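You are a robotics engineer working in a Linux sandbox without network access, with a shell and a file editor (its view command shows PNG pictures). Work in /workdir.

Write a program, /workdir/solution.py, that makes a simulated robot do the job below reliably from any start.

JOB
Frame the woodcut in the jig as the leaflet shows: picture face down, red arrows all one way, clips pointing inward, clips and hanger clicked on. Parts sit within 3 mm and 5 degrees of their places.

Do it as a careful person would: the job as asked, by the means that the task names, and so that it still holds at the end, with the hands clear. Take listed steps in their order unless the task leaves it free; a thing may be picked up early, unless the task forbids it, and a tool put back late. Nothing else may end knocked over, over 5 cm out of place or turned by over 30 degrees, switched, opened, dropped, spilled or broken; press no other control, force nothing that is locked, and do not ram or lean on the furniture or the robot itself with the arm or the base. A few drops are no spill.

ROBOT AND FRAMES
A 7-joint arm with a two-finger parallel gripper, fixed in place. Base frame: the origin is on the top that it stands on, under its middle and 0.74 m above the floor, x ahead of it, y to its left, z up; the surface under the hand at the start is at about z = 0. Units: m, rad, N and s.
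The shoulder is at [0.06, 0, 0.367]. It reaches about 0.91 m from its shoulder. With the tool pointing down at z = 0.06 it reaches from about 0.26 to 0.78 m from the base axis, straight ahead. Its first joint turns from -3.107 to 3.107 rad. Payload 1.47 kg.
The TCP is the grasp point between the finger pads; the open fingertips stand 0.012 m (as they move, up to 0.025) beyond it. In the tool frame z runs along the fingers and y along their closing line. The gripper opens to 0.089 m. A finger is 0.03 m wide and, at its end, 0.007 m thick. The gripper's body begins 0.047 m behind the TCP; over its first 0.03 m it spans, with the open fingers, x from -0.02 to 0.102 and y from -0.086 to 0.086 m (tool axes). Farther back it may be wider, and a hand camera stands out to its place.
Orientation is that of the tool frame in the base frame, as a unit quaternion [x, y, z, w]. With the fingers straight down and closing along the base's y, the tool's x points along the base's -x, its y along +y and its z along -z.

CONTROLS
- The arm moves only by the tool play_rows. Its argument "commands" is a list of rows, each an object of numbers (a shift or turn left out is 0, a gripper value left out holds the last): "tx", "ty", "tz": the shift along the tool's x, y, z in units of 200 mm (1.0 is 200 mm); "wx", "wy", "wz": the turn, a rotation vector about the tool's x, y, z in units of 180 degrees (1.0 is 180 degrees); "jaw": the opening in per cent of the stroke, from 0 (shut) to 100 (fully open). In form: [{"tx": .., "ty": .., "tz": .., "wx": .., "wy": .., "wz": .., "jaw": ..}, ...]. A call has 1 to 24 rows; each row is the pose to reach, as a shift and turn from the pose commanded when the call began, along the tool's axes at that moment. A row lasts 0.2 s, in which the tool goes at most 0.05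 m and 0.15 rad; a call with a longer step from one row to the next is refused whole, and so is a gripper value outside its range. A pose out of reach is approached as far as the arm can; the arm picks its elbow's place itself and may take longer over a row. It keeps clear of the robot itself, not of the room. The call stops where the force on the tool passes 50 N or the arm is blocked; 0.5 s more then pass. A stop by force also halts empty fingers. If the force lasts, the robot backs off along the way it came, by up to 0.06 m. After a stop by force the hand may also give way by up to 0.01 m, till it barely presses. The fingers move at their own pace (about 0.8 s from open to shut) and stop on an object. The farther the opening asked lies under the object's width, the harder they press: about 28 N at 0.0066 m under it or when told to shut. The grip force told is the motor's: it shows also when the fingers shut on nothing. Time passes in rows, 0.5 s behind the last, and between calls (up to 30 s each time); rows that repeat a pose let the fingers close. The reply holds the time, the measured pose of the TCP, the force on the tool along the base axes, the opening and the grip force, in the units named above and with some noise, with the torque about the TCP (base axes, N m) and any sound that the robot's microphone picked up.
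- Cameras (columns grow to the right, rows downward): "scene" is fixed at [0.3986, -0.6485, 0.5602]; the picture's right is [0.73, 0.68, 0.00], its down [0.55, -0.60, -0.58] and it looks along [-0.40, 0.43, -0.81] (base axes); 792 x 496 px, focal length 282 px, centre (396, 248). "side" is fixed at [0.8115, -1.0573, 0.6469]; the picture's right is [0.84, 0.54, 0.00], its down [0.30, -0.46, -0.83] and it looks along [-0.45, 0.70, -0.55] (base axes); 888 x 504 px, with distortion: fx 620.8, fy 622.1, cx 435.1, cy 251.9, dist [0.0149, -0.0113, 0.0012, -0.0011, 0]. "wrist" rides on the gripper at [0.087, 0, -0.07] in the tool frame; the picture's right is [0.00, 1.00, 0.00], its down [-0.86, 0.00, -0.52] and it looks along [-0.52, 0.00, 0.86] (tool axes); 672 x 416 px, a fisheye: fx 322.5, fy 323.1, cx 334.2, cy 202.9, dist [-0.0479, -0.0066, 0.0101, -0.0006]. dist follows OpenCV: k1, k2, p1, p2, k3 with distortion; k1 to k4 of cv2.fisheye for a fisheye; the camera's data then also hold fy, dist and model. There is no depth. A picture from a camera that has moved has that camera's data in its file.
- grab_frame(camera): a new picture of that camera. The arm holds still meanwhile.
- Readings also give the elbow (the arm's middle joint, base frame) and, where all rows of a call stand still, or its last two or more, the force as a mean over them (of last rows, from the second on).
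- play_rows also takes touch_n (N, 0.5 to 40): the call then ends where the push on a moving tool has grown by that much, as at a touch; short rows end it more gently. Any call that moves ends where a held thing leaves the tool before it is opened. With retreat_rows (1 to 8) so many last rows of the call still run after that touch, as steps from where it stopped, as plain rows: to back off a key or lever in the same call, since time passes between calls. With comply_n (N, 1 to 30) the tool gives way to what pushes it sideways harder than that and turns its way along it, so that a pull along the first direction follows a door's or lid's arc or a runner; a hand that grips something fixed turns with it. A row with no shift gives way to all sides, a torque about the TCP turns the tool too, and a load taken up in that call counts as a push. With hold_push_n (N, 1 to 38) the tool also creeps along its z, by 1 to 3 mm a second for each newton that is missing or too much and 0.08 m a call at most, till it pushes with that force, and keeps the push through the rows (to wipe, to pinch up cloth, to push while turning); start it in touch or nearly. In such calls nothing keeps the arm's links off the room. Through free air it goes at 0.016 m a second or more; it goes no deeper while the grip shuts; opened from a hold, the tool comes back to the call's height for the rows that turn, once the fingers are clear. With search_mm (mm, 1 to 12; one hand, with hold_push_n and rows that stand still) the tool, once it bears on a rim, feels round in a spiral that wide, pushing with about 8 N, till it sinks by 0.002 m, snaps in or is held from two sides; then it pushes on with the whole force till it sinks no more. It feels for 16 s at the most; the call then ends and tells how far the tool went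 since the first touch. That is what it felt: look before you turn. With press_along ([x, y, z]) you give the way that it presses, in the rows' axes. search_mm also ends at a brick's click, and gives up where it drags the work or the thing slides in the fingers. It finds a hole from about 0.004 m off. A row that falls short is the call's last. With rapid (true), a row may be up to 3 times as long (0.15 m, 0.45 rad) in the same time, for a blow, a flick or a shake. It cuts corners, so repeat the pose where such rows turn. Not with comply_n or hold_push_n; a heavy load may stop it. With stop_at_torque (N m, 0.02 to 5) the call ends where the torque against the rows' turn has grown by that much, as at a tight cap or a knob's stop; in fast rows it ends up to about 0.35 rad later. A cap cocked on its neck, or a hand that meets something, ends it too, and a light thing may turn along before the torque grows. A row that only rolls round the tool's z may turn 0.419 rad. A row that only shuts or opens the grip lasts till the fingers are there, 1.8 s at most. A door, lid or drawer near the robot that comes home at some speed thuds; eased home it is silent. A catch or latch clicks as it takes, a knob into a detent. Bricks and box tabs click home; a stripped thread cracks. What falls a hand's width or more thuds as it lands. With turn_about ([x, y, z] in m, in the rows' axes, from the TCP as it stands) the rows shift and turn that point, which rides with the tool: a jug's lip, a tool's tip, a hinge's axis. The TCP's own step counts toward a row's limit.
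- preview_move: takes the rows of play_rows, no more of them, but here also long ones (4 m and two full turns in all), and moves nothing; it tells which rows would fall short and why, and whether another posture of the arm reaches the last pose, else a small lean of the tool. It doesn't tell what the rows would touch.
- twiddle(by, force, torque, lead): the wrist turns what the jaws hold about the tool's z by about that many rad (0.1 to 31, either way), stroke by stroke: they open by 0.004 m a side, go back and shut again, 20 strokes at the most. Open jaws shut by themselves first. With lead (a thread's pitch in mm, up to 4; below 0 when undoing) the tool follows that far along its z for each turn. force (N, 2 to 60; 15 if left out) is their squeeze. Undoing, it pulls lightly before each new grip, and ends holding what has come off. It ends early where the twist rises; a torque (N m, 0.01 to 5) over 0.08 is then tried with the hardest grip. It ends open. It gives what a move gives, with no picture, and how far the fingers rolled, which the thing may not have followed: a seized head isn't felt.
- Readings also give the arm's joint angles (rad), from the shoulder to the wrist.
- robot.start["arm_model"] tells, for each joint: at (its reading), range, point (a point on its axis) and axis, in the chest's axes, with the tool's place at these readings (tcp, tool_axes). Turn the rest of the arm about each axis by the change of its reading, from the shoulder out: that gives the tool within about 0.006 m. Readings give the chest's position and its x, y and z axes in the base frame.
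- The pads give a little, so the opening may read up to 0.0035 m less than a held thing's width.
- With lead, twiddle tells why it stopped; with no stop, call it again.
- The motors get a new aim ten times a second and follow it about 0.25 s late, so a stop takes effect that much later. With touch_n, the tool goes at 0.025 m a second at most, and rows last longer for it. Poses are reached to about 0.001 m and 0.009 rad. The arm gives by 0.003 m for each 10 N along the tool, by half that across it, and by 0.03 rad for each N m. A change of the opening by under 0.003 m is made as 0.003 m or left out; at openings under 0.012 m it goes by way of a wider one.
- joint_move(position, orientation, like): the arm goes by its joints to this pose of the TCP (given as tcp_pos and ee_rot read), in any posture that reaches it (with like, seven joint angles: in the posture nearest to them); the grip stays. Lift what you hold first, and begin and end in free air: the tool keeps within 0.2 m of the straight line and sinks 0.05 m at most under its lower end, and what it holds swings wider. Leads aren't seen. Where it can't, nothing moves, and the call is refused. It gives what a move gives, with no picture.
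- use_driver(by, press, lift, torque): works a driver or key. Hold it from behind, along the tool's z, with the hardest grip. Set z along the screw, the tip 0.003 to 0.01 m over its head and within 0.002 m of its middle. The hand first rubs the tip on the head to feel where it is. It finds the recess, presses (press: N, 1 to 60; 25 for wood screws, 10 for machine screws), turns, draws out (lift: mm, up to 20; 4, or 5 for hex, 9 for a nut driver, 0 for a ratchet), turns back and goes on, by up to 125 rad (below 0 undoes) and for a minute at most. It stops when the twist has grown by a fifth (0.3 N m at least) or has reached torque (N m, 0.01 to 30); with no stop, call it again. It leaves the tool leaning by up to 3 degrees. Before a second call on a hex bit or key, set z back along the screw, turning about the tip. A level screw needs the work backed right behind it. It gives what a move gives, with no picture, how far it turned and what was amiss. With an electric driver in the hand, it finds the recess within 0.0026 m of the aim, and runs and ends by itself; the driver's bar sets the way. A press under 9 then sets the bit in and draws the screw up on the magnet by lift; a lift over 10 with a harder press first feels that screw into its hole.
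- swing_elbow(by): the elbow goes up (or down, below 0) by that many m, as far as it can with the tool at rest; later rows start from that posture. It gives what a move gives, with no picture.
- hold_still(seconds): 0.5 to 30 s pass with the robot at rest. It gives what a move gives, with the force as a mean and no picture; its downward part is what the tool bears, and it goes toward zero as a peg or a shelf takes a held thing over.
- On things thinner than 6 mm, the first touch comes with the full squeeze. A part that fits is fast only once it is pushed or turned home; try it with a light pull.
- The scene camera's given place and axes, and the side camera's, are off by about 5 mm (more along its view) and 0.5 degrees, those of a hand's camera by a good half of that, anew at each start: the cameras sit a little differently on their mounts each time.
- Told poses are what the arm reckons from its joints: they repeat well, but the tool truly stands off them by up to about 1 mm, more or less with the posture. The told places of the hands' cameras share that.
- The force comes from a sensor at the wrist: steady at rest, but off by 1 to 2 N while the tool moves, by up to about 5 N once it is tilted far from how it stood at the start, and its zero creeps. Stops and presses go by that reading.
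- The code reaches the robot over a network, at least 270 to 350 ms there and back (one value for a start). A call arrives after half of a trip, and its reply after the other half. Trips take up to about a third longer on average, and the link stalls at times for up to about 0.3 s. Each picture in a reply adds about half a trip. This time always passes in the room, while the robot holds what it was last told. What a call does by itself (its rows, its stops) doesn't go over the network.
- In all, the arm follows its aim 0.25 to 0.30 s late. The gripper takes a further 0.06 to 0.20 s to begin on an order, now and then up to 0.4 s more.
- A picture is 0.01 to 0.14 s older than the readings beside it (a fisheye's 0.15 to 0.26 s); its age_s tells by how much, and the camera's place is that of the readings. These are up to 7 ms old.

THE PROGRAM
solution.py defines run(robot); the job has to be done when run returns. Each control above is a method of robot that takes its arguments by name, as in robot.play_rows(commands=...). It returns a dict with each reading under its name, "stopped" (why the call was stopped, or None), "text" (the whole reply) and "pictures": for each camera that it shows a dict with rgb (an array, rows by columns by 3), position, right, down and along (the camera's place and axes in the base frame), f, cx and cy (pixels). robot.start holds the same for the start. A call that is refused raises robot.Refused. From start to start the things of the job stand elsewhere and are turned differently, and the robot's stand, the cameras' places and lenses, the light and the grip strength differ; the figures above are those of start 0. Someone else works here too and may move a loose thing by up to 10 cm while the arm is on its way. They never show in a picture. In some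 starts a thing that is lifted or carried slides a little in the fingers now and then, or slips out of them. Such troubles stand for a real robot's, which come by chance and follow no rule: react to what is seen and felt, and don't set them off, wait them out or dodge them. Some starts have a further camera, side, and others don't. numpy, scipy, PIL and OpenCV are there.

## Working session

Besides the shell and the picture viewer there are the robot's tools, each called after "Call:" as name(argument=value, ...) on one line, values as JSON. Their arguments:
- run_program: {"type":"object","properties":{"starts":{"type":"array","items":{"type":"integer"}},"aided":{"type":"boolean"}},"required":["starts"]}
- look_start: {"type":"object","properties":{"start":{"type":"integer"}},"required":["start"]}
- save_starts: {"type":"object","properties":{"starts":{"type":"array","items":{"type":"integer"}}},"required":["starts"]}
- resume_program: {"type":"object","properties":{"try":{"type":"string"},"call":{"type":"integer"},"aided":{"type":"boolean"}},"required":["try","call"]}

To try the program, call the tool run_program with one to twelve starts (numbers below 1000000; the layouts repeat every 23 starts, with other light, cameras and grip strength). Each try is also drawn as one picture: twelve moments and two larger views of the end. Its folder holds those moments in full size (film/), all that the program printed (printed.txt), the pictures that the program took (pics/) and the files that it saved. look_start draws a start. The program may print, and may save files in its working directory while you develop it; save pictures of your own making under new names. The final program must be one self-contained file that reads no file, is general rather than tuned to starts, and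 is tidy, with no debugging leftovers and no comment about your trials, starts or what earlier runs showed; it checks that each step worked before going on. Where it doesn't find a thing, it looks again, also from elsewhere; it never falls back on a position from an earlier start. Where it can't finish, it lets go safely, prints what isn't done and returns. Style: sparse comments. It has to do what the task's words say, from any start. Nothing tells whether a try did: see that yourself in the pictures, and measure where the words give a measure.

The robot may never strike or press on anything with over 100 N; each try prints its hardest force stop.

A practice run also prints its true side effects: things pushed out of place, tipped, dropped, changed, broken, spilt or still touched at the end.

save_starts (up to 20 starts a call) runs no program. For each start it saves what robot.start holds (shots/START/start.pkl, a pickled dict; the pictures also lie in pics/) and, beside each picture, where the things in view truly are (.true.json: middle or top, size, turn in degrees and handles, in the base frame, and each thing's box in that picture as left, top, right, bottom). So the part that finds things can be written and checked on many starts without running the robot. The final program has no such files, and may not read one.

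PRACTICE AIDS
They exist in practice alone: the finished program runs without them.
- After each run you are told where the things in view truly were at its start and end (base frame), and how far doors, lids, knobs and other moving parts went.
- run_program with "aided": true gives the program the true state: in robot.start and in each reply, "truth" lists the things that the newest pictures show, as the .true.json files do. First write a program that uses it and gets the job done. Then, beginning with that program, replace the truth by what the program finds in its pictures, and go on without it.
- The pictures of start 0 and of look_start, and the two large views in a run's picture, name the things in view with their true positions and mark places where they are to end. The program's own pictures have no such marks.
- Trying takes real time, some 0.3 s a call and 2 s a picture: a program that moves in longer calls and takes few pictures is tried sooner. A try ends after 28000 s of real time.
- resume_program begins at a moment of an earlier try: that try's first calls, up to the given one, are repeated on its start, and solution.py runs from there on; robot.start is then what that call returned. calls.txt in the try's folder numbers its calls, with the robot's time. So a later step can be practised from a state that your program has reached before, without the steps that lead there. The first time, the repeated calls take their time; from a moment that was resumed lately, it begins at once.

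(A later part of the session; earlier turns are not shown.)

```bash
cd /workdir; cat src/e_finding.py src/f_room.py
```

```text
# Finding things

HUES = {'key': (0.06, 0.15, 0.06), 'clip': (0.22, 0.68, 0.18), 'hanger': (0, 0, 0.07),
        'long rail': (0.26, 0.18, 0.2), 'short rail': (0.26, 0.18, 0.2)}


def tones(rgb):
    """Lightness, redness (red over green) and yellowness (green over blue), as logarithms."""
    r, g, b = np.moveaxis(np.log(np.maximum(rgb, 0) + 8), -1, 0)
    return np.stack([(r + g + b) / 3, r - g, g - b], -1)


def ramp(x, low, high):
    return np.clip((x - low) / (high - low), 0, 1)


def likeness(kind, tone):
    """How much each cell of a plan looks like the stuff of a part; tones are relative to the table's."""
    light, red, yellow = np.moveaxis(tone, -1, 0)
    around = cv2.medianBlur(np.uint8(255 * ramp(light, -2, 1)), 25) / 85 - 2
    plain = ramp(np.abs(red) + np.abs(yellow), 0.2, 0.1)
    cream = ramp(yellow, 0.02, 0.06) * ramp(yellow, 0.3, 0.2) * ramp(red, 0.14, 0.1)
    if kind == 'jig':
        return ramp(yellow, 0.07, 0.17) * (yellow > red) * (light > -0.3)
    if 'rail' in kind:
        return ramp(red, 0.08, 0.18) * ramp(red - yellow, -0.06, 0) * ramp(light, 0, -0.15)
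    return {'key': cream * ramp(light - around, 0.03, 0.18),
            'clip': ramp(yellow - 1.8 * np.abs(red), 0.04, 0.2),
            'backing': ramp(yellow, 0.24, 0.32) * ramp(red, 0.1, 0.17),
            'mount': ramp(red, -0.05, -0.13),
            'card': np.maximum(cream * ramp(light, -0.1, 0.1), ramp(red - yellow, 0.02, 0.1) * ramp(light, -0.7, -0.4)),
            'pane': ramp(light, -0.2, 0.3) * ramp(red, -0.1, -0.04) * ramp(red, 0.25, 0.15),
            'hanger': plain * ramp(np.abs(light - around), 0.05, 0.3)}[kind]


def patches(view, kind, half, centre, span, inside):
    """Where a rectangle of that half size stands out in the part's colours: (score, pose), best first."""
    cell = span / 150
    steps = np.arange(-150, 151) * cell
    points = (grid(steps, steps, [0]) + centre).reshape(301, 301, 3)
    uv = view.project(points)
    seen = (view.sample(uv, view.valid) > 0) & inside(points) & (np.hypot(steps, steps[:, None]) < span)
    if seen.sum() < 1000:
        return []
    tone = tones(view.sample(uv))
    tone = (tone - np.median(tone[seen], 0)) * seen[..., None]
    evidence = likeness(kind, tone)
    evidence = np.where(seen, evidence, np.median(evidence[seen])).astype(np.float32)
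    rim_width = max(15 * MM, 4 * cell)
    n = int((norm(half) + 1.4 * rim_width) / cell)
    offsets = grid(np.arange(-n, n + 1), np.arange(-n, n + 1), [0]) * cell
    yaws, scores = np.arange(0, np.pi, min(0.6, 6 * MM / half[0])), []
    for yaw in yaws:
        beyond = (np.abs(apply(pose(yaw=-yaw), offsets)[:, :2]) - half).max(1).reshape(2 * n + 1, -1)
        body, rim = beyond < 0, (beyond > 4 * MM) & (beyond < rim_width)
        scores.append(cv2.filter2D(evidence, -1, np.float32(body / body.sum() - rim / rim.sum())))
    best, turn = np.max(scores, 0) * seen, np.argmax(scores, 0)
    peaks = np.argwhere((best > 0.1) & (best == ndimage.maximum_filter(best, 1 + int(25 * MM / cell))))
    return sorted(((best[i, j], pose(*points[i, j, :2], 0, yaws[turn[i, j]])) for i, j in peaks), key=lambda p: -p[0])


def arrow_contrast(view, jig):
    """How much redder the jig is at its arrow than across from it."""
    cells = grid(np.arange(-12, 13, 2), np.arange(56, 78, 2), [0]) * MM
    here, across = (tones(view.sample(view.project(apply(jig @ shift(yaw=a), cells))))[:, 1] for a in (0, 180))
    return np.percentile(here, 93) - np.percentile(across, 93)


def find_jig(view):
    """The pose of the large pale board, turned by its red arrow, or None."""
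    found = patches(view, 'jig', np.array([124, 79]) * MM, [0, 0, 9 * MM], 0.83, lambda points: True)
    if not found or found[0][0] < 0.6:
        return None
    T = lifted(found[0][1], 9)
    contrast = arrow_contrast(view, T)
    return T @ shift(yaw=180 * (contrast < 0)) if abs(contrast) > 0.12 else None


def red_print(view, T):
    """The share of a sheet that is printed red, and on which side of its long axis that lies."""
    cells = grid(np.arange(-68, 69, 1.5), np.arange(-25.5, 26, 1.5), [2.5]) * MM
    uv = view.project(apply(T, cells))
    seen, tone = view.sample(uv, view.valid) > 0, tones(view.sample(uv))
    red = seen & (tone[:, 1] - tone[:, 2] > 0.35)
    return red.sum() / (seen.sum() + 1), np.sign(cells[red, 1].sum()) * (red.sum() > 8)


def hue_match(views, kind, points, white):
    """For each row of points, how well the pictures show the part's colour there, from 0 to 1."""
    if kind not in HUES:
        return np.ones(len(points))
    *hue, tolerance = HUES[kind]
    shown = np.concatenate([tones(view.sample(view.project(points))) for view in views], 1)
    return ramp(norm(np.median(shown, 1)[:, 1:] - white - hue, axis=1) / tolerance, 1.6, 1)


def teeth_side(view, T):
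    """On which side of the hanger's long axis its edge ripples clearly, or 0."""
    x = np.arange(-9.8, 10, 0.35)
    cells = grid(x, [-5, -4.2, -3.4, 3.4, 4.2, 5], [9.5]) * MM
    slope = np.gradient(tones(view.sample(view.project(apply(T, cells))))[:, 0].reshape(-1, 6), axis=0)
    minus, plus = np.abs((np.hanning(len(x)) * np.exp(2j * np.pi * x / 5.6)) @ slope).reshape(2, 3).max(1)
    return np.sign(plus - minus) * (max(minus, plus) > 2 * min(minus, plus) + 0.15)


def suspects(view, kind, level, inside):
    shape = SHAPES[kind]
    centre = [*view.T[:2, 3], level + 1.4 * shape.middle[2]]
    return patches(view, kind, np.ptp(shape.corners, axis=0)[:2] / 2, centre, 1.3 * view.T[2, 3], inside)[:6]


def strike_out(view, known):
    """Takes the edges of known things, given as (shape, pose), out of a picture's edge map."""
    camera, free = inv(view.T), np.ones(view.valid.shape, np.uint8)
    known = [(shape, camera @ T) for shape, T in known]
    for shape, T in known:
        near = [(s, U) for s, U in known if U is not T and norm((U - T)[:3, 3]) < s.radius + shape.radius]
        _, uv, normals = model_edges(view, shape, T, near)
        along = normals[:, ::-1] * [3, -3]
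        cv2.polylines(free, np.stack([uv - along, uv + along], 1).round().astype(np.int32), False, 0, 4)
    view.edges = view.edges * free


def detect(view, kind, inside):
    """All places where a picture may show a part of that kind: (certainty, pose)."""
    shape, found = SHAPES[kind], []
    levels = (RACK, 0) if kind in SHEETS else (0,)
    for score, T in suspects(view, kind, levels[0] * MM, inside):
        score = 0.55 if kind == 'pane' else score
        if score > 0.3:
            turns = range(0, 360, 15) if shape.small else [a + b for a in (0, 180) for b in range(-4, 5, 2)]
            poses = [T @ shift(0, 0, z, a) @ pose(*-shape.middle[:2]) for a in turns for z in levels]
            steps = np.arange(-7, 8) * view.T[2, 3] / 230
            for _, U in sweep([view], shape, poses, grid(steps, steps, [0]))[:3]:
                U, match = fit_pose([view], shape, U)
                found.append((match * score, U))
    return found


# Free space

def block(x0, x1, y0, y1, z0, z1):
    """A box given in mm, as the map that takes the cube of corners +-1 onto it."""
    half = np.abs([x1 - x0, y1 - y0, z1 - z0]) * MM / 2
    return shift((x0 + x1) / 2, (y0 + y1) / 2, (z0 + z1) / 2) @ np.diag([*half, 1])


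def blocks_of(shape):
    return np.array([block(*np.r_[np.c_[o.min(0), o.max(0)].ravel(), z0, z1] / MM) for o, z0, z1 in shape.prisms])


def hand_blocks(opening):
    y, z = opening / 2, fingertip(opening)
    finger = [(-15, 15, y, y + 8, z - 14, z), (-15, 15, y, y + 13, z - 38, z - 14),
              (-20, 20, y, y + 22, z - 58, z - 38), (-21, 21, 10, y + 44, -62, z - 58)]
    body = [(-24, 24, -55, 55, -100, -43), (-41, 41, -55, 55, -190, -100), (-58, -24, -28, 28, -118, -72),
            (20, 110, -28, 28, -105, -52)]
    return np.array([shift(yaw=a) @ block(*b) for b in finger for a in (0, 180)] + [block(*b) for b in body])


def gaps(A, B):
    """Lower bounds on the distances between pairs of boxes."""
    edges = np.concatenate([A[:, :3, :3], B[:, :3, :3]], 2)
    faces = (edges / norm(edges, axis=1, keepdims=True)).swapaxes(1, 2)
    axes = np.concatenate([faces, np.cross(faces[:, :3, None], faces[:, None, 3:]).reshape(-1, 9, 3)], 1)
    gap, size = np.abs(axes @ (A - B)[:, :3, 3:])[..., 0] - np.abs(axes @ edges).sum(2), norm(axes, axis=2)
    return np.where(size > 0.01, gap / np.maximum(size, 0.01), -1).max(1)


def distances(moving, fixed, far):
    """For each row of moving boxes, the distance to the nearest fixed one in mm, up to far."""
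    extents = np.abs(moving[..., None, :3, :3]).sum(-1) + np.abs(fixed[:, :3, :3]).sum(-1)
    i, j, k = np.nonzero((np.abs(moving[..., None, :3, 3] - fixed[:, :3, 3]) - extents).max(-1) < far * MM)
    least = np.full(len(moving), float(far))
    np.minimum.at(least, i, gaps(moving[i, j], fixed[k]) / MM)
    return least


CUBE = grid([-1, 1], [-1, 1], [-1, 1])
TABLE = block(-2000, 2000, -2000, 2000, -200, 0)
STAND = [block(-144, 144, -133, 222, 76, 106), block(-110, -50, 140, 200, 0, 900)]
COLUMN = block(-10, 130, -70, 70, 100, 450)
SLATS = {kind: np.array([block(35 * k, 44.5 * k, -half, half, -RACK, 0) for k in (1, -1)])
         for kind, half in (('mount', 127), ('backing', 37))}
LEAFLET = shift(0, 190, -9) @ roll(60) @ block(-214, 214, -5, 312, -160, 3)


class Thing:
    def __init__(self, kind, T):
        self.kind, self.T, self.shape = kind, T, SHAPES[kind]
        self.step, self.face_up, self.way_known, self.fresh = None, False, False, False

    @property
    def fitted(self):
        return self.step is not None

    @property
    def racked(self):
        return self.T[2, 3] > RACK * MM / 2

    @property
    def tilt(self):
        return np.arccos(np.clip(self.T[2, 2], -1, 1)) / DEG

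    @property
    def middle(self):
        return apply(self.T, self.shape.middle)

    @property
    def blocks(self):
        return self.T @ blocks_of(self.shape)


class Mover(Arm):
    """Takes the hand, and what it holds, round everything that is known to stand on the table."""

    def __init__(self, robot):
        super().__init__(robot)
        self.furniture, self.slats, self.things, self.held, self.hold = [], [], [], None, None

    def follow(self, poses, step=20, opening=None, **options):
        stopped = super().follow(poses, step, opening, **options)
        self.check_held()
        return stopped

    def check_held(self):
        if self.held is not None and (self.opening < 2 or 'left the tool' in (self.state['stopped'] or '')):
            raise Slipped('the part has slipped out')

    def go(self, poses, step=20):
        if self.follow(list(poses), step):
            raise Trouble('the arm was stopped on its way')

    def obstacles(self, but=None):
        parts = [b for thing in self.things if thing not in (self.held, but) for b in thing.blocks]
        return np.array([TABLE, *STAND, *self.furniture, *self.slats, *parts])

    def load(self, opening, hold):
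        return hand_blocks(opening) if hold is None else np.r_[hand_blocks(opening), hold @ blocks_of(self.held.shape)]

    def hand_room(self, poses, opening, hold=None, but=None):
        """The hand's distance from everything, in mm; with hold, that of the held thing too."""
        return distances(np.array(poses)[:, None] @ self.load(opening, hold), np.r_[self.obstacles(but), [COLUMN]], 30)

    def arm_room(self, q):
        """The same for the forearm and wrist, taken as a row of balls."""
        joints = self.chain.forward(q)[1]
        elbow, wrist, flange = joints[:, 3], joints[:, 5], joints[:, 6]
        balls = np.tile(block(-1, 1, -1, 1, -1, 1), (len(q), 8, 1, 1))
        balls[..., :3, 3] = np.stack([*np.linspace(elbow, wrist, 6), (wrist + flange) / 2, flange], 1)
        return distances(balls, self.obstacles(), 100) - 66

    def posture(self, poses):
        """The best posture at the first pose from which the arm can go on through the others."""
        def strain(q):
            near_limits = np.clip(0.4 - np.minimum(q - self.chain.low, self.chain.high - q), 0, None)[[0, 4, 5, 6]]
            return abs(q[2]) + 0.2 * abs(q[4]) + 2 * near_limits.sum() + 0.03 * norm(q - self.joints)

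        for q in sorted(self.chain.postures(poses[0]), key=strain):
            way = self.chain.track(q, poses)
            if way is not None and self.arm_room(way).min() > 5:
                return q, strain(q)
        return None, np.inf

    def raised(self, q, height):
        T = self.chain.forward(q)[0]
        T[2, 3] = max(T[2, 3], height * MM)
        return self.chain.solve(T[None], q[None], 12)[0][0]

    def is_free(self, a, b):
        """Whether the way between two postures keeps a margin, which may be less near its ends."""
        q = np.linspace(a, b, 4 + int(np.abs(b - a) @ [40, 40, 20, 30, 15, 15, 8]))
        poses = self.chain.forward(q)[0]
        room = np.minimum(self.hand_room(poses, self.opening, self.hold), self.arm_room(q))
        away = norm(poses[:, None, :3, 3] - poses[[0, -1], :3, 3], axis=2) / MM
        needed = np.minimum(22, (room[[0, -1]] - 1 + 0.3 * np.maximum(away - 100, 0)).min(1))
        heights = (poses[:, None] @ self.load(self.opening, self.hold))[..., 2, :]
        lowest = (heights[..., 3] - np.abs(heights[..., :3]).sum(2)).min(1) / MM
        return np.all(room >= needed) and lowest.min() > min(45, lowest[0] - 1, lowest[-1] - 1)

    def travel(self, T, q=None):
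        """Goes through free air to a pose, rising as far as it takes."""
        q = self.posture([T])[0] if q is None else q
        if q is None:
            raise Trouble('a pose is out of reach')
        for height in (0, 110, 160, 220, 290, 360, 440):
            stops = [self.joints, self.raised(self.joints, height), self.raised(q, height), q]
            legs = [(a, b) for a, b in zip(stops, stops[1:]) if np.abs(a - b).max() > 0.003]
            if all(self.is_free(a, b) for a, b in legs):
                break
        else:
            raise Trouble('there is no free way')
        while legs:
            a, b = legs.pop(0)
            A, middle, B = self.chain.forward([a, (a + b) / 2, b])[0]
            bulge = (middle - (A + B) / 2)[:3, 3]
            if norm(bulge) > 0.09 or middle[2, 3] < min(A[2, 3], B[2, 3]) - 0.02:
                legs[:0] = [(a, (a + b) / 2), ((a + b) / 2, b)]
                continue
            try:
                stopped = self.swing(B if legs else T, b)
            except self.robot.Refused:
                stopped = self.follow([*self.chain.forward(np.linspace(a, b, 20))[0][1:-1], B if legs else T])
            self.check_held()
            if stopped:
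                raise Trouble('the arm was stopped on its way')

    def relief(self, cell):
        """A plan of how high things stand, with the base's axis in its middle."""
        n, loose = int(1 / cell), [thing for thing in self.things if thing is not self.held and not thing.fitted]
        solids = [apply(B, CUBE) for B in [*STAND, *self.furniture, *self.slats, *(B for thing in loose for B in thing.blocks)]]
        tops = [(cv2.convexHull(np.float32(points[:, :2]))[:, 0], points[:, 2].max()) for points in solids]
        tops += [(apply(thing.T, np.c_[o, 0 * o[:, 0]])[:, :2], thing.T[2, 3] + z)
                 for thing in self.things if thing.fitted for o, _, z in thing.shape.prisms]
        plan = np.zeros((2 * n + 1, 2 * n + 1), np.float32)
        for outline, z in sorted(tops, key=lambda top: top[1]):
            cv2.fillPoly(plan, [np.int32(np.round(outline[:, ::-1] / cell) + n)], z)
        return plan

    def route(self, start, end, radius):
        """A short way across the table that keeps off the things on it and within easy reach."""
        cell = 10 * MM
        plan = self.relief(cell)
        n = len(plan)
        points = (grid(np.arange(n), np.arange(n)) - n // 2) * cell
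        from_things, from_walls = (ndimage.distance_transform_edt(plan < z).ravel() * cell for z in (0.001, 0.07))
        reach = norm(points - self.chain.points[0, :2], axis=1)
        cost = (1 + 8 * ramp(from_things, radius + 0.025, radius) + 12 * (from_things == 0)
                + 30 * ramp(from_walls, 0.13, 0) ** 2 + 30 * ramp(np.abs(reach - 0.47), 0.2, 0.3))
        steps = [(i * n + j, np.hypot(i, j)) for i in range(3) for j in range(-2, 3) if np.gcd(i, j) == 1 and i * n + j > 0]
        graph = sparse.diags([length * (cost[k:] + cost[:-k]) for k, length in steps], [k for k, _ in steps]).tocsr()
        first, last = (norm(points - p, axis=1).argmin() for p in (start, end))
        before, nodes = dijkstra(graph, False, last, True)[1], [first]
        while nodes[-1] != last:
            nodes.append(before[nodes[-1]])
        corners = np.array([start, *points[nodes[1:-1]], end])
        along = np.r_[0, np.cumsum(norm(np.diff(corners, axis=0), axis=1))]
        even = np.linspace(0, along[-1], max(12, int(along[-1] / (9 * MM))))
        return np.c_[np.interp(even, along, corners[:, 0]), np.interp(even, along, corners[:, 1])]

    def carry(self, way):
        """Takes the held part to the start of a way: slowly, low and, where it can, over bare table."""
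        middle = self.hold @ pose(*self.held.shape.middle)
        A, B = self.aim @ middle, way[0] @ middle
        route = self.route(A[:2, 3], B[:2, 3], min(self.held.shape.radius, 35 * MM))
        ends = self.hand_room([self.aim, way[0]], self.opening, self.hold)
        needed = np.minimum(10, (ends - 0.5 + 200 * norm(route[:, None] - route[[0, -1]], axis=2)).min(1))
        levels = np.arange(0, 200, 4) * MM
        spin = wrap(heading(way[0]) - heading(self.aim))
        for spin in (spin, spin - 2 * np.pi * np.sign(spin)):
            lean = unscrew(pose(yaw=-spin) @ B @ inv(A))[3:]
            poses = np.array([pose(*p, 0, u * spin) @ screw([0, 0, 0, *u * lean]) @ pose(*-A[:3, 3]) @ self.aim
                              for p, u in zip(route, ramp(np.linspace(0, 1, len(route)), 0.15, 0.8))])
            free = np.array([self.hand_room(pose(z=z) @ poses, self.opening, self.hold) >= needed for z in levels])
            poses[:, 2, 3] += ndimage.maximum_filter1d(levels[free.argmax(0)], 5)
            path = [*poses[:-1:2], poses[-1], way[0]]
            dense = [T for U, V in zip([self.aim, *path], path) for T in between(U, V, 8 * MM)]
            postures = self.chain.track(self.joints, dense[::2] + way)
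            if (postures is not None and self.arm_room(postures).min() > 5
                    and self.hand_room(dense, self.opening, self.hold).min() > min(4, ends.min() - 1)):
                return self.go(path)
        self.travel(way[0], self.posture(way)[0])
```

```bash
cd /workdir; cat src/g_looking.py
```

```text
# Looking



def tips(opening, tilt=0):
    """The hand's pose relative to the lowest point between its fingertips."""
    return hand(tilt) @ shift(-15 * np.sign(tilt), 0, -fingertip(opening))


class Looker(Mover):
    """Adds the hand's camera, which it calibrates on the jig."""

    def __init__(self, robot):
        super().__init__(robot)
        self.mount = inv(self.tcp) @ told_pose(robot.start['pictures']['wrist'])
        self.offset, self.trim, self.jig, self.rack = np.eye(4), np.eye(4), None, None
        self.white, self.random = None, np.random.default_rng(0)

    def look(self):
        self.rest()
        picture = self.robot.grab_frame(camera='wrist')['pictures']['wrist']
        view = View(picture, self.offset @ told_pose(picture) @ self.trim)
        view.tcp, view.reading = view.T @ inv(self.mount), self.tcp
        view.mask_hand(view.tcp, self.opening)
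        return view

    def views_of_room(self):
        yield View(self.robot.start['pictures']['scene'])
        yield self.look()
        self.move(lifted(self.aim, max(0, 370 - self.aim[2, 3] / MM)))
        for bearing in (0, -45, 45, -90, 90):
            self.travel(shift(yaw=bearing) @ shift(480, 0, 370, 45) @ hand())
            yield self.look()

    def find_and_calibrate(self):
        for view in self.views_of_room():
            self.jig = find_jig(view)
            if self.jig is not None and self.calibrate():
                return
        raise Trouble('the jig was not found')

    def note_jig(self, T):
        self.jig = T
        self.furniture = [T @ LEAFLET, *(T @ blocks_of(JIG))]

    def calibrate(self):
        """Fits the camera's place on the hand and the jig's pose to pictures from several sides."""
        def fit(reaches):
            spread = np.r_[[3 * MM] * 3, 0.006, 0.006, 0, 5 * MM, 5 * MM, 0, 0, 0, 0.02]
            x, match = fit_edges([(v, JIG, lambda x, v=v: inv(v.tcp @ screw(x[:6]) @ mount) @ jig @ screw(x[6:]), ())
                                  for v in views], spread, reaches)
            return screw(x[:6]) @ mount, jig @ screw(x[6:]), match

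        jig, views = self.jig, []
        self.note_jig(jig)
        self.jaws(STROKE)
        for place in ((20, 0, 130, 0), (0, 20, 130, 90), (-20, 0, 130, 180), (0, 0, 70, 180)):
            self.travel(jig @ shift(*place) @ hand())
            views.append(self.look())
        opening = self.opening
        # The told places of the camera and of the tool differ by a constant in the base frame.
        A = np.vstack([np.c_[v.reading[:3, :3], np.eye(3, 2)] for v in views])
        c = np.linalg.lstsq(A, np.concatenate([(v.T - v.reading)[:3, 3] for v in views]), rcond=None)[0]
        told, offset = pose(*c[:3]), pose(*-c[3:])
        told[:3, :3] = Rotation.from_matrix([v.reading[:3, :3].T @ v.T[:3, :3] for v in views]).mean().as_matrix()
        for view in views:
            view.tcp = offset @ view.T @ inv(told)
        ahead, behind = (locate(view, JIG, jig, 24, 4)[0] for view in views[:3:2])
        jig = ahead @ screw(unscrew(inv(ahead) @ behind) / 2)
        mount = pose(*(jig - ahead)[:3, 3] @ views[0].tcp[:3, :3]) @ told
        mount, jig, match = fit((10, 7, 5, 3, 2))
        if match < 0.5 or arrow_contrast(views[1], jig) < 0.2:
            return False
        self.move(jig @ shift(0, 0, 10, 180) @ tips(0), opening=0)
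        self.jaws(0)
        if not self.move(lifted(self.aim, -18), 2, touch_n=3):
            return False
        jig[2, 3] = self.tcp[2, 3] - fingertip(0) * MM
        self.move(lifted(self.aim, 60))
        mount, jig, _ = fit((3, 2))
        # Only the fingers show how the camera is turned about the tool's axis.
        bare = [View({**self.robot.start['pictures']['wrist'], 'rgb': v.rgb}) for v in views]
        x, _ = fit_edges([(v, FINGER, lambda x, k=k: inv(mount) @ pose(x[0], x[1] + k * x[2], x[3], x[4])
                           @ shift(0, k * opening / 2, fingertip(opening), 90 - 90 * k), ())
                          for v in bare for k in (1, -1)], [MM] * 4 + [0.01], (4, 3, 2, 1.5))
        mount, jig = pose(yaw=-x[4]) @ mount, jig @ pose(yaw=x[4])
        self.mount, jig, _ = fit((4, 3, 2, 1.5))
        self.offset, self.trim = offset, inv(told) @ self.mount
        self.note_jig(jig)
        return True

    def on_table(self, points):
        x, y, _ = np.moveaxis(apply(inv(self.jig), points) / MM, -1, 0)
        return (np.abs(x) < 590) & (y > -395) & (y < np.where(np.abs(x) < 215, 190, 300))

    def try_travel(self, T, q):
        try:
            self.travel(T, q)
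        except Trouble:
            return False
        return True

    def viewpoints(self, height, focus=None):
        """Takes the camera to one place after another, each time where it sees most that is new."""
        cells = grid(np.arange(-900, 900, 20), np.arange(-900, 900, 20), [0]) * MM
        reach = norm(cells - self.chain.points[0] * [1, 1, 0], axis=1)
        cells = cells[self.on_table(cells) & (reach < 0.88) & (np.abs(cells[:, :2] - [0, 0.045]) > [0.11, 0.145]).any(1)]
        worth = np.exp(-norm(cells - (self.jig if focus is None else focus)[:3, 3], axis=1) / (0.25 if focus is None else 0.06))
        spots = [p for p in grid(np.arange(-720, 721, 80), np.arange(-720, 721, 80), np.arange(0, 360, 45))
                 if 280 < norm(p[:2] - [60, 0]) < 690 and self.on_table([*p[:2] * MM, 0])]
        poses = np.array([shift(x, y, height, yaw) @ hand() for x, y, yaw in spots])
        poses = poses[self.hand_room(poses, self.opening) > 25]
        rays = np.array([apply(inv(T @ self.mount), cells) for T in poses])
        x, y, z = np.moveaxis(rays, -1, 0)
        shown = (np.abs(x) < 0.8 * z) & (y > -0.58 * z) & (y < 0.03 * z)
        for z in (0.075, 0.105):
            eyes = (poses @ self.mount)[:, None, :3, 3]
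            shown &= (np.abs((cells + (eyes - cells) * z / eyes[..., 2:])[..., :2] - [0, 0.045]) > [0.16, 0.195]).any(2)
        unseen = np.ones(len(cells), bool)
        while (shown & unseen).sum(1).max() > 5:
            best = np.argmax(shown @ (worth * unseen))
            q, strain = self.posture([poses[best]])
            if strain < 1 and self.try_travel(poses[best], q):
                unseen &= ~shown[best]
                yield self.look()
            shown[best] = False

    def screened(self, view, jig=True):
        """Rules out the leaflet, the robot's stand and, if asked, the jig."""
        for B in [self.jig @ LEAFLET, STAND[0]] + [self.jig @ block(-125, 125, -80, 80, -9, 0)] * jig:
            points = apply(B, grid(*[np.linspace(-1, 1, 9)] * 3))
            points = points[apply(inv(view.T), points)[:, 2] > 0.02]
            if len(points):
                cv2.fillConvexPoly(view.valid, view.outline(points), 0)
        return view

    def missing(self):
        kinds = ('mount', 'backing', 'card', 'pane', 'long rail', 'short rail', 'clip', 'key', 'hanger')
        return [kind for kind in kinds if sum(thing.kind == kind for thing in self.things) < sum(k == kind for k, _ in STEPS)]

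    def note_things(self, views):
        """Adds the missing parts that the pictures show, where no other part is known to lie."""
        for kind in self.missing():
            found = [item for view in views for item in detect(view, kind, self.on_table)]
            if kind == 'pane' and self.rack is not None:
                found += [locate(view, SHAPES[kind], self.rack @ shift(0, y), 6, 2)[::-1]
                          for view in views for y in (-90, 90) if apart(view.T, self.rack) < 0.4]
            for certainty, T in sorted(found, key=lambda item: -item[0]):
                thing, taken = Thing(kind, T), [b for other in self.things for b in other.blocks]
                column = np.array([T @ block(-4, 4, -4, 4, -30, 30), *thing.blocks[:3] @ np.diag([0.5, 0.5, 1, 1])])
                if certainty > 0.3 and kind in self.missing() and distances(column[None], np.array([COLUMN, *taken]), 1) > 0:
                    self.things.append(thing)
                    if kind in SLATS and thing.racked:
                        self.slats += list(T @ SLATS[kind])
                        self.rack = T if kind == 'mount' else self.rack

    def open_steps(self):
        return [step for step in range(len(STEPS)) if all(thing.step != step for thing in self.things)]

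    def slot(self, step):
        return self.jig @ STEPS[step][1]

    def open_slots(self, kind):
        return [self.slot(step) for step in self.open_steps() if STEPS[step][0] == kind]

    def survey(self):
        views = [self.screened(view) for view in self.viewpoints(240)]
        self.white = np.median(np.vstack([tones(view.rgb[view.valid > 0][::50]) for view in views]), 0)[1:]
        self.note_things(views)

    def known_shapes(self, T, radius):
        near = [(JIG, self.jig)] + [(thing.shape, thing.T) for thing in self.things]
        return [(shape, U) for shape, U in near if apart(T, U) < radius + shape.radius]

    def views_round(self, point, distance):
        """Pictures of a point from up to three sides."""
        poses = [pose(*point, yaw * DEG) @ hand(tilt) @ shift(-10 if distance > 80 else 5, 0, -distance)
                 for tilt in (0, -20, -45, -60) for yaw in range(0, 360, 30)]
        poses = [(T, *self.posture([T])) for T, room in zip(poses, self.hand_room(poses, self.opening)) if room > 15]
        poses, views = [(T, q) for T, q, strain in poses if strain < 1], []
        while poses and len(views) < 3:
            gains = [min([apart(T @ self.mount, view.T) for view in views], default=0) - 0.1 * T[2, 2] for T, _ in poses]
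            if self.try_travel(*poses.pop(np.argmax(gains))):
                views.append(self.screened(self.look(), jig=False))
        return views

    def seeds(self, kind, focus, views, level, span):
        """Where the pictures show something: poses of a middle, each with its doubt in mm and degrees."""
        centre = apply(focus, SHAPES[kind].middle)
        if not SHAPES[kind].small:
            return [(pose(*centre, heading(focus)), 16, 12)] * 3 + [
                (T, 6, 5) for view in views for _, T in suspects(view, kind, level(centre), lambda p: True)[:2]]
        steps = np.arange(-span, span + 1, 2) * MM
        points = grid(steps, steps, [0]) + centre
        points[:, 2] = level(points) + 7 * MM
        busy = sum(np.abs(view.sample(view.project(points), cv2.GaussianBlur(view.edges.max(0) ** 2, (0, 0), 9))) ** 0.5
                   for view in views) * (0.2 + hue_match(views, kind, points[:, None], self.white))
        peaks = np.flatnonzero(busy == ndimage.maximum_filter(busy.reshape(len(steps), -1), 9).ravel())
        return [(pose(*points[k]), 4, 1000) for k in sorted(peaks, key=lambda k: -busy[k])[:7]]

    def guesses(self, kind, seeds, level, lean):
        """Many poses of a part's middle round the seeds, each let down onto what is there."""
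        shape, random, n = SHAPES[kind], self.random, 90000
        places, spread, turn = (np.array(column)[random.integers(len(seeds), size=n)] for column in zip(*seeds))
        steps = random.normal(size=(n, 6)) * (np.outer(spread, [MM, MM, 0, 0, 0, 0]) + np.outer(turn, [0, 0, 0, 0, 0, DEG]))
        steps[::2, 5] += np.pi
        rests = np.array([np.eye(4), *TIPPED.get(kind, [])])[random.integers(1 + len(TIPPED.get(kind, [])), size=n)]
        leans = random.normal(size=(n, 6)) * [0, 0, 0, lean, lean if shape.small else lean / 3, 0] * random.random((n, 1))
        poses = all_moved(places, steps) @ all_moved(rests, leans)
        body = np.vstack([p[::1 + len(p) // 48] for p in (shape.points, shape.corners)]) - shape.middle
        for some in np.split(poses, 30):
            points = body @ some[:, :3, :3].swapaxes(1, 2) + some[:, None, :3, 3]
            some[:, 2, 3] += (level(points) - points[..., 2]).max(1)
        return poses

    def examine(self, kind, focus, close=False):
        """Looks round a pose for a part, which may have tipped over or lie on something.

        Returns how certain the best find is, and the find."""
        def level(points):
            cells = np.int32(np.clip(points[..., :2], -1, 1) / (2 * MM) + len(plan) / 2)
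            return plan[cells[..., 0], cells[..., 1]]

        shape, plan, best = SHAPES[kind], self.relief(2 * MM), (0, None)
        plan, centre = ndimage.minimum_filter(plan * (plan < 0.07), 3), apply(focus, shape.middle)
        views = self.views_round([*centre[:2], level(centre)], 150 if not shape.small else 70 if close else 100)
        if not views:
            return best
        for view in views:
            strike_out(view, self.known_shapes(focus, 0.25))
        seeds = self.seeds(kind, focus, views, level, 8 if close else 90)
        for spread, lean, credit in ((FLAT, 0, 1.35 if shape.small else 1.1), (FREE, 40 * DEG, 1)):
            poses = self.guesses(kind, seeds, level, lean)
            alike = np.concatenate([hue_match(views, kind, some[:, None, :3, 3], self.white) for some in np.split(poses, 3)])
            poses = hunt(views, shape, poses[np.argsort(-alike)[:max(2000, np.sum(alike > 0))]], spread, self.random)[:6]
            for T in poses + [T for T in self.open_slots(kind) if apart(T, focus) < 0.1]:
                others = self.known_shapes(T, shape.radius + 0.02)
                T, match = fit_pose(views, shape, T, spread, (3, 2, 2, 1.5), others)
                inside = apply(T, shape.middle + 0.7 * (shape.points - shape.middle))
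                match *= credit * hue_match(views, kind, inside[None], self.white)[0]
                if kind == 'hanger' and self.slats and distances((T @ blocks_of(shape))[None], np.array(self.slats), 40) < 40:
                    match *= 0.4  # the shadows of slats look much like it
                best = max(best, (match * sweep(views, shape, [T], np.zeros((1, 3)), others)[0][0], T), key=lambda fit: fit[0])
        certainty, T = best
        if T is None:
            return best
        thing = Thing(kind, T @ roll(180) @ shift(z=-2 * shape.middle[2] / MM) if kind in TWO_FACED and T[2, 2] < 0 else T)
        if thing.tilt < 3:
            height = thing.middle[2] - shape.middle[2]
            thing.T = pose(*thing.T[:2, 3], height * (height > 2 * MM), heading(thing.T))
        for view in views[::-1]:
            self.read_face(thing, view)
        thing.fresh = True
        return certainty, thing

    def read_face(self, thing, view):
        """Notes which face of the card is up, and turns a part's pose to agree with its arrow or teeth."""
        side = 1
        if thing.kind in ('card', 'backing'):
            share, side = red_print(view, thing.T)
            thing.face_up = thing.kind == 'card' and share > 0.1
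        elif thing.kind == 'hanger':
            side = -teeth_side(view, thing.T) * (thing.tilt < 40)
        thing.way_known |= bool(side)
        if side < 0 and not thing.face_up:
            thing.T = fit_pose([view], thing.shape, thing.T @ shift(yaw=180))[0]

    def finds(self, kind, foci):
        """Looks for a part: first round where it was of late, then ever farther off."""
        def worth_a_look(places):
            for T in places:
                if all(apart(T, U) > 0.04 for U in tried):
                    tried.append(T)
                    yield self.examine(kind, T)

        tried = []
        yield from worth_a_look(foci)
        for height in (200, 150):
            for view in self.viewpoints(height, foci[0] if foci else None):
                places = detect(self.screened(view), kind, self.on_table)
                places += [(score - 0.2, T) for score, T in suspects(view, kind, 0, self.on_table)]
                yield from worth_a_look(T for score, T in sorted(places, key=lambda place: -place[0])
                                        if score > 0.25 and not self.known_shapes(T, 0))
            yield from worth_a_look(self.jig @ shift(x) for x in (-70, 0, 70))

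    def search(self, kind, finds):
        """Takes the first sure find, or else the best one."""
        best = 0.05, None
        for find in finds:
            if find[0] > 0.05 and SHAPES[kind].small:
                find = self.examine(kind, find[1].T, close=True)
            best = max(best, find, key=lambda find: find[0])
            if best[0] > (0.12 if kind in HUES else 0.2):
                break
        if best[1] is None:
            raise Trouble(f'a {kind} was not found')
        self.things.append(best[1])
```

```bash
cd /workdir; cat src/h_gripping.py
```

```text
# Gripping

class Grip:
    """A way to take a part: the hand's pose in the part's frame, the part's width there and the opening.

    A grip that fits will do for the part's next step; any other only serves to fetch it. A flush
    grip is taken with the fingertips down on whatever the part lies on."""

    def __init__(self, place, tilt, width, opening, fits=False, flush=False):
        self.T, self.width, self.opening, self.fits, self.flush = place @ tips(width, tilt), width, opening, fits, flush


def grips_of(thing):
    """All grips for a part, best first."""
    if thing.tilt > 40:
        return grips_when_tipped(thing)
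    kind, grips = thing.kind, []
    if thing.face_up and thing.racked:
        grips += [Grip(shift(yaw=end) @ shift(74, 0, 1.25) @ hand(tilt) @ shift(-8, 0, 8) @ inv(hand(tilt)),
                       tilt, 58, 70, True) for tilt in (-35, -45, -28) for end in (0, 180)]
    for tilt in (0, -15, -30, -45, 15, 25, -60):
        upright = tilt == 0
        if 'rail' in kind:
            aside = 30 if kind == 'long rail' else 12
            grips += [Grip(shift(x, 0, 12, turn), tilt, 22, opening, upright)
                      for x in (0, aside, -aside) for opening in (40, 31) for turn in (0, 180)]
        elif kind == 'key':
            grips += [Grip(shift(0, 0, z, turn) @ shift(x), tilt, width, width + play, upright)
                      for x in ((0, 7, -7) if upright else (0,)) for z in ((12,) if upright else (5, 11.5))
                      for turn, width in ((0, 9.5), (180, 9.5), (90, 16.5), (270, 16.5)) for play in (16, 8)]
        elif kind == 'clip':
            grips += [Grip(shift(0, 0, 3.5, 22.5 + 45 * k) @ shift(x), tilt, 12.1, opening, upright)
                      for x in ((0, 8, -8) if upright else (0,)) for k in (3, 4, 0, 7, 2, 5, 1, 6)
                      for opening in (26, 20)]
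        elif kind == 'hanger':
            grips += [Grip(shift(x, 0, 3.5 if upright else 1.5, turn), tilt, 10.1, opening, upright and x == 0)
                      for x in (0, 14, -14) for opening in (26, 18) for turn in (0, 180)]
            grips += [Grip(shift(0, 0, 1.5, turn) @ shift(x), tilt, 44, 54) for x in (0, 11, -11) for turn in (90, 270)]
        elif thing.racked:
            grips += [Grip(shift(yaw=end) @ shift(x, 0, -2.5 if upright else -6, turn), tilt, 58, opening, not thing.face_up)
                      for x in ((62.5, 68) if upright else (65,)) for opening in (70, 65)
                      for turn in (0, 180) for end in (0, 180)]
    if kind in SHEETS:
        grips += [Grip(shift(yaw=end) @ shift(x, 0, 0, turn), 0, 58, 66, x > 50 and not thing.face_up, True)
                  for x in (59, 66, 40, 20, 0) for turn in (0, 180) for end in (0, 180)]
        grips += [Grip(shift(yaw=end) @ shift(60), tilt, 58, 66, False, True) for tilt in (-10, -25) for end in (0, 180)]
    if 'rail' in kind:
        grips += [Grip(shift(0, 0, 22.5, turn), -45, 4.9, 20) for turn in range(0, 360, 30)]
    if kind == 'backing':
        grips += [Grip(shift(0, 8.2, 3.5, turn), tilt, 35.8, 48) for tilt in (0, -30, -45, -60) for turn in (90, 270)]
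    if kind == 'clip':
        grips += [Grip(shift(0, 0, z, turn) @ shift(x), 0, 12.5, 20) for z, x in ((3.5, 12), (3.5, -12), (8.8, 0))
                  for turn in range(0, 360, 15)]
    for grip in grips:
        grip.fits = grip.fits and thing.tilt <= 3
    return sorted(grips, key=lambda grip: not grip.fits)


def grips_when_tipped(thing):
    """First the grips in which leaning the hand far over stands the part up, then any others."""
    shape, up, (X, Y, Z) = thing.shape, thing.T[2, :3], np.eye(3)
    clamps = {'key': [(X, 16.5), (Y, 9.5), (Z, 17)], 'hanger': [(X, 44), (Y, 10.1), (Z, 9.5)],
              'clip': [(Z, 11)] + [(np.r_[d, 0], 12.5) for d in ([Y[:2]] if up[2] < -0.7 else disc(0, 0, 1, 24)[:12])]}
    clamps = sorted(clamps.get(thing.kind, [(Y, 22), (Z, 22)]), key=lambda clamp: abs(clamp[0] @ up))
    body = shape.corners[:48] if thing.kind == 'clip' else shape.corners
    righting, others = [], []
    for y, width in [(sign * axis, width) for axis, width in clamps[:3] for sign in (1, -1) if abs(axis @ up) < 0.6]:
        x = np.cross(y, up) / norm(np.cross(y, up))
        F = pose(*((body.min(0) + body.max(0)) / 2 if shape.small else [25 * MM, 0, 11 * MM]))
        F[:3, :3] = np.c_[x, y, np.cross(x, y)]
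        low, high = (extreme(apply(inv(F), body), 0) / MM for extreme in (np.min, np.max))
        if thing.kind == 'key' and abs(x[2]) > 0.7:
            righting.append(Grip(F @ shift(high[0] - 27, 0, low[2] + 0.8), 12, width, width + 10))
        elif shape.small and (x[2] < -0.7 or up[2] < -0.7 and x[0] < 0.7):
            inset = 3.5 if thing.kind == 'clip' and up[2] > -0.7 else 0
            righting.append(Grip(F @ shift(high[0] - 15 - inset, 0, low[2] + 1.5), 0, width, width + 10))
        others += [(abs(tilt), Grip(F @ shift(aside, 0, z), tilt, width, width + play))
                   for tilt in (0, -25, -45) for z in ((low[2] + 2, high[2] - 4) if shape.small else (2,))
                   for aside in (0, 9, -9) for play in (12, 6)]
    return righting + [grip for _, grip in sorted(others, key=lambda item: item[0])]


def approaches(T):
    """Ways down to a pose: from straight above, or along the fingers where something overhangs."""
    yield [lifted(T, z) for z in (50, 30, 12, 0)]
    if T[2, 2] > -0.95:
        yield [lifted(T @ shift(z=-back), 8) for back in (75, 50, 25, 0)] + [T]


def pivot_path(tilt):
    """The hand's way while a hanging card's lower end drags on the table and the card tips onto its face."""
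    def clear(lean, slope):
        while 148 * np.sin(slope * DEG) + 70 * np.cos(lean * DEG) - 118 * np.sin(lean * DEG) < 28:
            lean -= 1
        return lean

    lean, path = next(t for t in range(85, 0, -1) if clear(t, 180 - t + tilt) == t), []
    for u, slope in zip(np.linspace(0, 1, 25), np.linspace(180 - lean + tilt, 5, 25)):
        lean = clear(min(lean, 85 * (1 - u) ** 0.7), slope)
        path.append(shift(-148 * np.cos(slope * DEG) - 30 * u ** 0.7, 0, 148 * np.sin(slope * DEG))
                    @ hand(lean) @ shift(7, 0, 8 - fingertip(58)))


class Handler(Looker):
    """Picks parts up, turns them over and sets them down."""

    def __init__(self, robot):
        super().__init__(robot)
        self.grip, self.failed_grips, self.lost = None, [], []

    def way_to(self, thing, T, opening):
        """A free way for the hand to a pose at a part, with the posture to begin it in."""
        for way in approaches(T):
            if self.hand_room([lifted(U, 2.5) for U in way], opening, but=thing).min() > 2:
                q, _ = self.posture(way)
                if q is not None:
                    return way, q
        return None

    def choose_grip(self, thing, slot):
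        """The best grip that can be had where the part lies, or None."""
        makeshift = None
        for grip in grips_of(thing):
            if makeshift and not grip.fits:
                break
            T = thing.T @ grip.T
            failures = sum(norm((T - U)[:3] * [0.02, 0.02, 0.02, 1]) < 5 * MM for U in self.failed_grips)
            if failures < 2 and self.way_to(thing, T, grip.opening):
                grip.fits = grip.fits and (thing.face_up or self.can_fit(thing, slot, inv(grip.T)))
                if grip.fits:
                    return grip
                makeshift = makeshift or grip
        return makeshift

    def can_fit(self, thing, slot, hold):
        T = self.seat(thing, slot, hold)
        way = [lifted(T, z) for z in (50, 30, 0)]
        return self.hand_room(way[:2], 70, but=thing).min() > 2 and self.posture(way)[0] is not None

    def seat(self, thing, slot, hold):
        """Where the hand lets go of a part. A sheet goes in far end first, the fingers staying above the rails."""
        if thing.kind not in SHEETS:
            return slot @ inv(hold)
        x, _, z = apply(inv(hold), grid([-15, 15], [0], [fingertip(58)]) * MM).T / MM
        end, rise = np.sign(x.sum()), 23.5 - (slot - self.jig)[2, 3] / MM - z
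        angle = np.arcsin(rise / (end * x + 74)).max() / DEG
        return slot @ shift(-74.4 * end) @ pitch(-end * angle) @ shift(74 * end) @ inv(hold)

    def look_at(self, thing, way):
        """A close picture of a part, with the hand turned as at the end of a way."""
        T = way[-1].copy()
        T[:3, 3] = thing.T[:3, 3] - T[:3, :3] @ [0.01, 0, 0.068 + 0.5 * thing.shape.radius]
        q = self.posture([T])[0] if self.hand_room([T], self.opening) > 12 else None
        if q is None or not self.try_travel(T, q):
            self.try_travel(way[0], self.posture(way)[0])
        return self.look()

    def forget(self, thing):
        self.things.remove(thing)
        self.lost.append(thing)

    def sight(self, thing, view):
        """Updates a loose part from a close picture."""
        poses, reach, turn = [thing.T], 10, 15 if thing.shape.small else 5
        if thing.kind in SHEETS and thing.T[2, 3] < 15 * MM:
            poses, reach = [lifted(thing.T, z - thing.T[2, 3] / MM) for z in (RACK, 0)], 20
        T, match = max((locate(view, thing.shape, T, reach, turn) for T in poses), key=lambda fit: fit[1])
        if match > 0.3:
            thing.T = T
            self.read_face(thing, view)
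        if match <= 0.3 or not thing.way_known:
            self.forget(thing)
            raise Trouble(f'the {thing.kind} is not seen as it was')

    def take(self, thing, slot):
        """Looks at a part, grips it and lifts it."""
        seen_as = None
        for _ in range(4):
            self.grip = grip = self.choose_grip(thing, slot)
            if grip is None:
                self.drag_clear(thing)
                raise Trouble(f'the {thing.kind} could not be gripped where it lay')
            way, q = self.way_to(thing, thing.T @ grip.T, grip.opening)
            if thing.fresh and thing.way_known or seen_as is not None and norm(unscrew(inv(seen_as) @ way[-1])[3:]) < 20 * DEG:
                break
            self.jaws(grip.opening + 8)
            self.sight(thing, self.look_at(thing, way))
            seen_as = way[-1]
        thing.fresh = False
        self.failed_grips.append(way[-1])
        self.jaws(grip.opening)
        self.travel(way[0], q)
        self.go(way[1:2])
        growth = fingertip(grip.width) - fingertip(grip.opening)
        if self.follow(way[2:] + [lifted(way[-1], -(2.5 + growth) * grip.flush)], 4, touch_n=4):
            self.move(lifted(self.tcp, growth - 0.3))
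        if self.height_over(way[-1]) < 2.5:
            self.jaws(0)
        if abs(self.opening - grip.width) > 2.5:
            self.jaws(grip.opening)
            self.forget(thing)
            self.go(way[-2::-1])
            raise Trouble(f'the grip on the {thing.kind} failed')
        self.failed_grips.pop()
        self.held, self.hold = thing, inv(lifted(way[-1], self.height_over(way[-1]))) @ thing.T
        self.go(way[-2::-1] if len(way) > 4 else way[-2:-1], 10)

    def touch(self, thing, point):
        """Brings the shut fingertips down on a point of a part; returns how many mm too high they met it."""
        yaws = sorted(heading(thing.T) + np.arange(8) * np.pi / 4, key=lambda a: abs(wrap(a - heading(self.aim))))
        for T in (pose(*point, yaw) @ tips(0, tilt) for tilt in (0, -20, -45) for yaw in yaws):
            found = self.way_to(thing, T, 0)
            if found:
                break
        else:
            raise Trouble(f'the {thing.kind} is out of reach')
        way, q = found
        self.jaws(0)
        self.travel(way[0], q)
        self.follow(way[1:-1], 5, touch_n=5) or self.move(lifted(T, -5), 2, touch_n=3)
        return self.height_over(T)

    def drag(self, thing, point, way):
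        """Presses lightly on a point of a part and pulls it along; it has to be looked for afterwards."""
        try:
            self.touch(thing, point)
        finally:
            thing.T = pose(*way) @ thing.T
            self.forget(thing)
        self.move(lifted(self.aim, -0.8))
        self.move(pose(*way) @ self.aim, 3, touch_n=12)
        self.move(lifted(self.aim, 30))

    def drag_clear(self, thing):
        """Drags a part to where there is more room round it and the arm reaches it better."""
        def merit(way):
            room = distances(np.array([pose(*way * u) @ thing.blocks for u in np.linspace(0, 1, 8)]), fixed, 40)
            reach = norm(thing.middle[:2] + way - self.chain.points[0, :2])
            return room[-1] + 3 * (room.min() - room[0]) - 300 * max(0.15, abs(reach - 0.45)) - 100 * norm(way)

        floor = apply(thing.T, thing.shape.corners)[:, 2].min()
        fixed = np.array([B for B in self.obstacles(thing) if apply(B, CUBE)[:, 2].max() > floor + 3 * MM])
        way = max((d for r in (10, 25, 50) for d in disc(0, 0, r * MM, 12)), key=merit)
        self.drag(thing, [*thing.middle[:2], apply(thing.T, thing.shape.corners)[:, 2].max()], way)

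    def height_over(self, T):
        return (self.tcp - T)[2, 3] / MM

    def let_go(self, opening):
        self.held.T = self.tcp @ self.hold
        self.held = self.hold = None
        self.jaws(opening)

    def free_spots(self, footprint, near):
        """Places on the bare table, well within reach, where a box has room round it; best first."""
        spots = np.array([shift(x, y, 0, yaw) for x, y, yaw in
                          grid(np.arange(-600, 650, 40), np.arange(-600, 650, 40), np.arange(0, 360, 30))
                          if 320 < norm([x - 60, y]) < 620])
        spots = spots[self.on_table(apply(footprint, CUBE) @ spots[:, :3, :3].swapaxes(1, 2) + spots[:, None, :3, 3]).all(1)]
        room = distances((spots @ footprint)[:, None], self.obstacles()[1:], 45)
        effort = norm((spots - near)[:, :2, 3], axis=1) + 0.1 * norm((spots - near)[:, :2, 1], axis=1) - 0.012 * room
        return spots[np.argsort(effort)][room[np.argsort(effort)] > 8]

    def as_upright_as_can_be(self):
        """How to set a tipped part down, relative to a spot on the table."""
        leans = [hand(), hand(-30), hand(-62)] + [hand() @ roll(a) for a in (55, -55) if 'rail' in self.held.kind]
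        rise = np.array([(T @ self.hold)[2, 2] for T in leans])
        T = leans[np.argmax((np.abs(rise) if self.held.kind == 'key' else rise) - 0.05 * np.arange(len(leans)))]
        points = [apply(T @ self.hold, self.held.shape.corners), *(apply(T @ B, CUBE) for B in hand_blocks(self.grip.opening))]
        return pose(*-apply(T @ self.hold, self.held.shape.middle)[:2], -np.vstack(points)[:, 2].min()) @ T @ self.hold

    def set_aside(self, slot):
        """Puts the held part down, if possible where a better grip can be had."""
        thing, grip, now = self.held, self.grip, self.aim @ self.hold
        tipped = thing.tilt > 40
        rest = self.as_upright_as_can_be() if tipped else np.eye(4)
        corners = apply(rest, thing.shape.corners) / MM
        spots = list(self.free_spots(block(*np.c_[corners.min(0), corners.max(0)].ravel()), now @ inv(rest))[:300] @ rest)
        if thing.face_up and self.rack is not None:
            racked = [self.rack @ shift(0, y, 0, yaw) for y in (0, -90, 90) for yaw in (0, 180)]
            spots[:0] = [T for T in racked if all(apart(T, other.T) > 0.06 for other in self.things if other is not thing)]
        choice = None
        for thing.T in spots:
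            found = self.way_to(thing, thing.T @ inv(self.hold), grip.opening)
            good = found and (tipped or getattr(self.choose_grip(thing, slot), 'fits', False))
            if good or found and choice is None:
                choice = thing.T, found[0]
            if good:
                break
        if choice is None:
            raise Trouble(f'there is no room for the {thing.kind}')
        T, way = choice
        self.carry(way[-2:] if len(way) == 4 else way)
        self.follow(way[-2:] + [lifted(way[-1], -6)], 3, touch_n=3)
        self.move(lifted(self.aim, max(0, fingertip(grip.opening) - fingertip(grip.width)) + 0.3))
        self.let_go(grip.opening)
        thing.T = T
        if tipped:
            self.forget(thing)
        self.go([self.aim @ shift(z=-25), way[0] @ shift(z=-25)] if tipped else way[-2::-1])

    def turn_over(self):
        """Lets the card's free end catch on the table, and lays the card down on its other side."""
        card, path = self.held, pivot_path(-np.arccos(-self.grip.T[2, 2]) / DEG)
        for site in self.free_spots(block(-195, 15, -45, 45, 0, 30), self.aim):
            way = [lifted(site @ path[0], 15), *site @ path[::4]]
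            if self.hand_room(way[:6], 58).min() > 15 and self.posture(way)[1] < 1:
                break
        else:
            raise Trouble('there is no room to turn the card over')
        self.carry(way)
        self.go(site @ path)
        self.move(lifted(self.aim, -10), 2, touch_n=3)
        self.let_go(68)
        card.T, card.face_up, card.way_known = site @ shift(-104, 0, 0, 180), False, False
        self.move(lifted(self.aim, 50))
```

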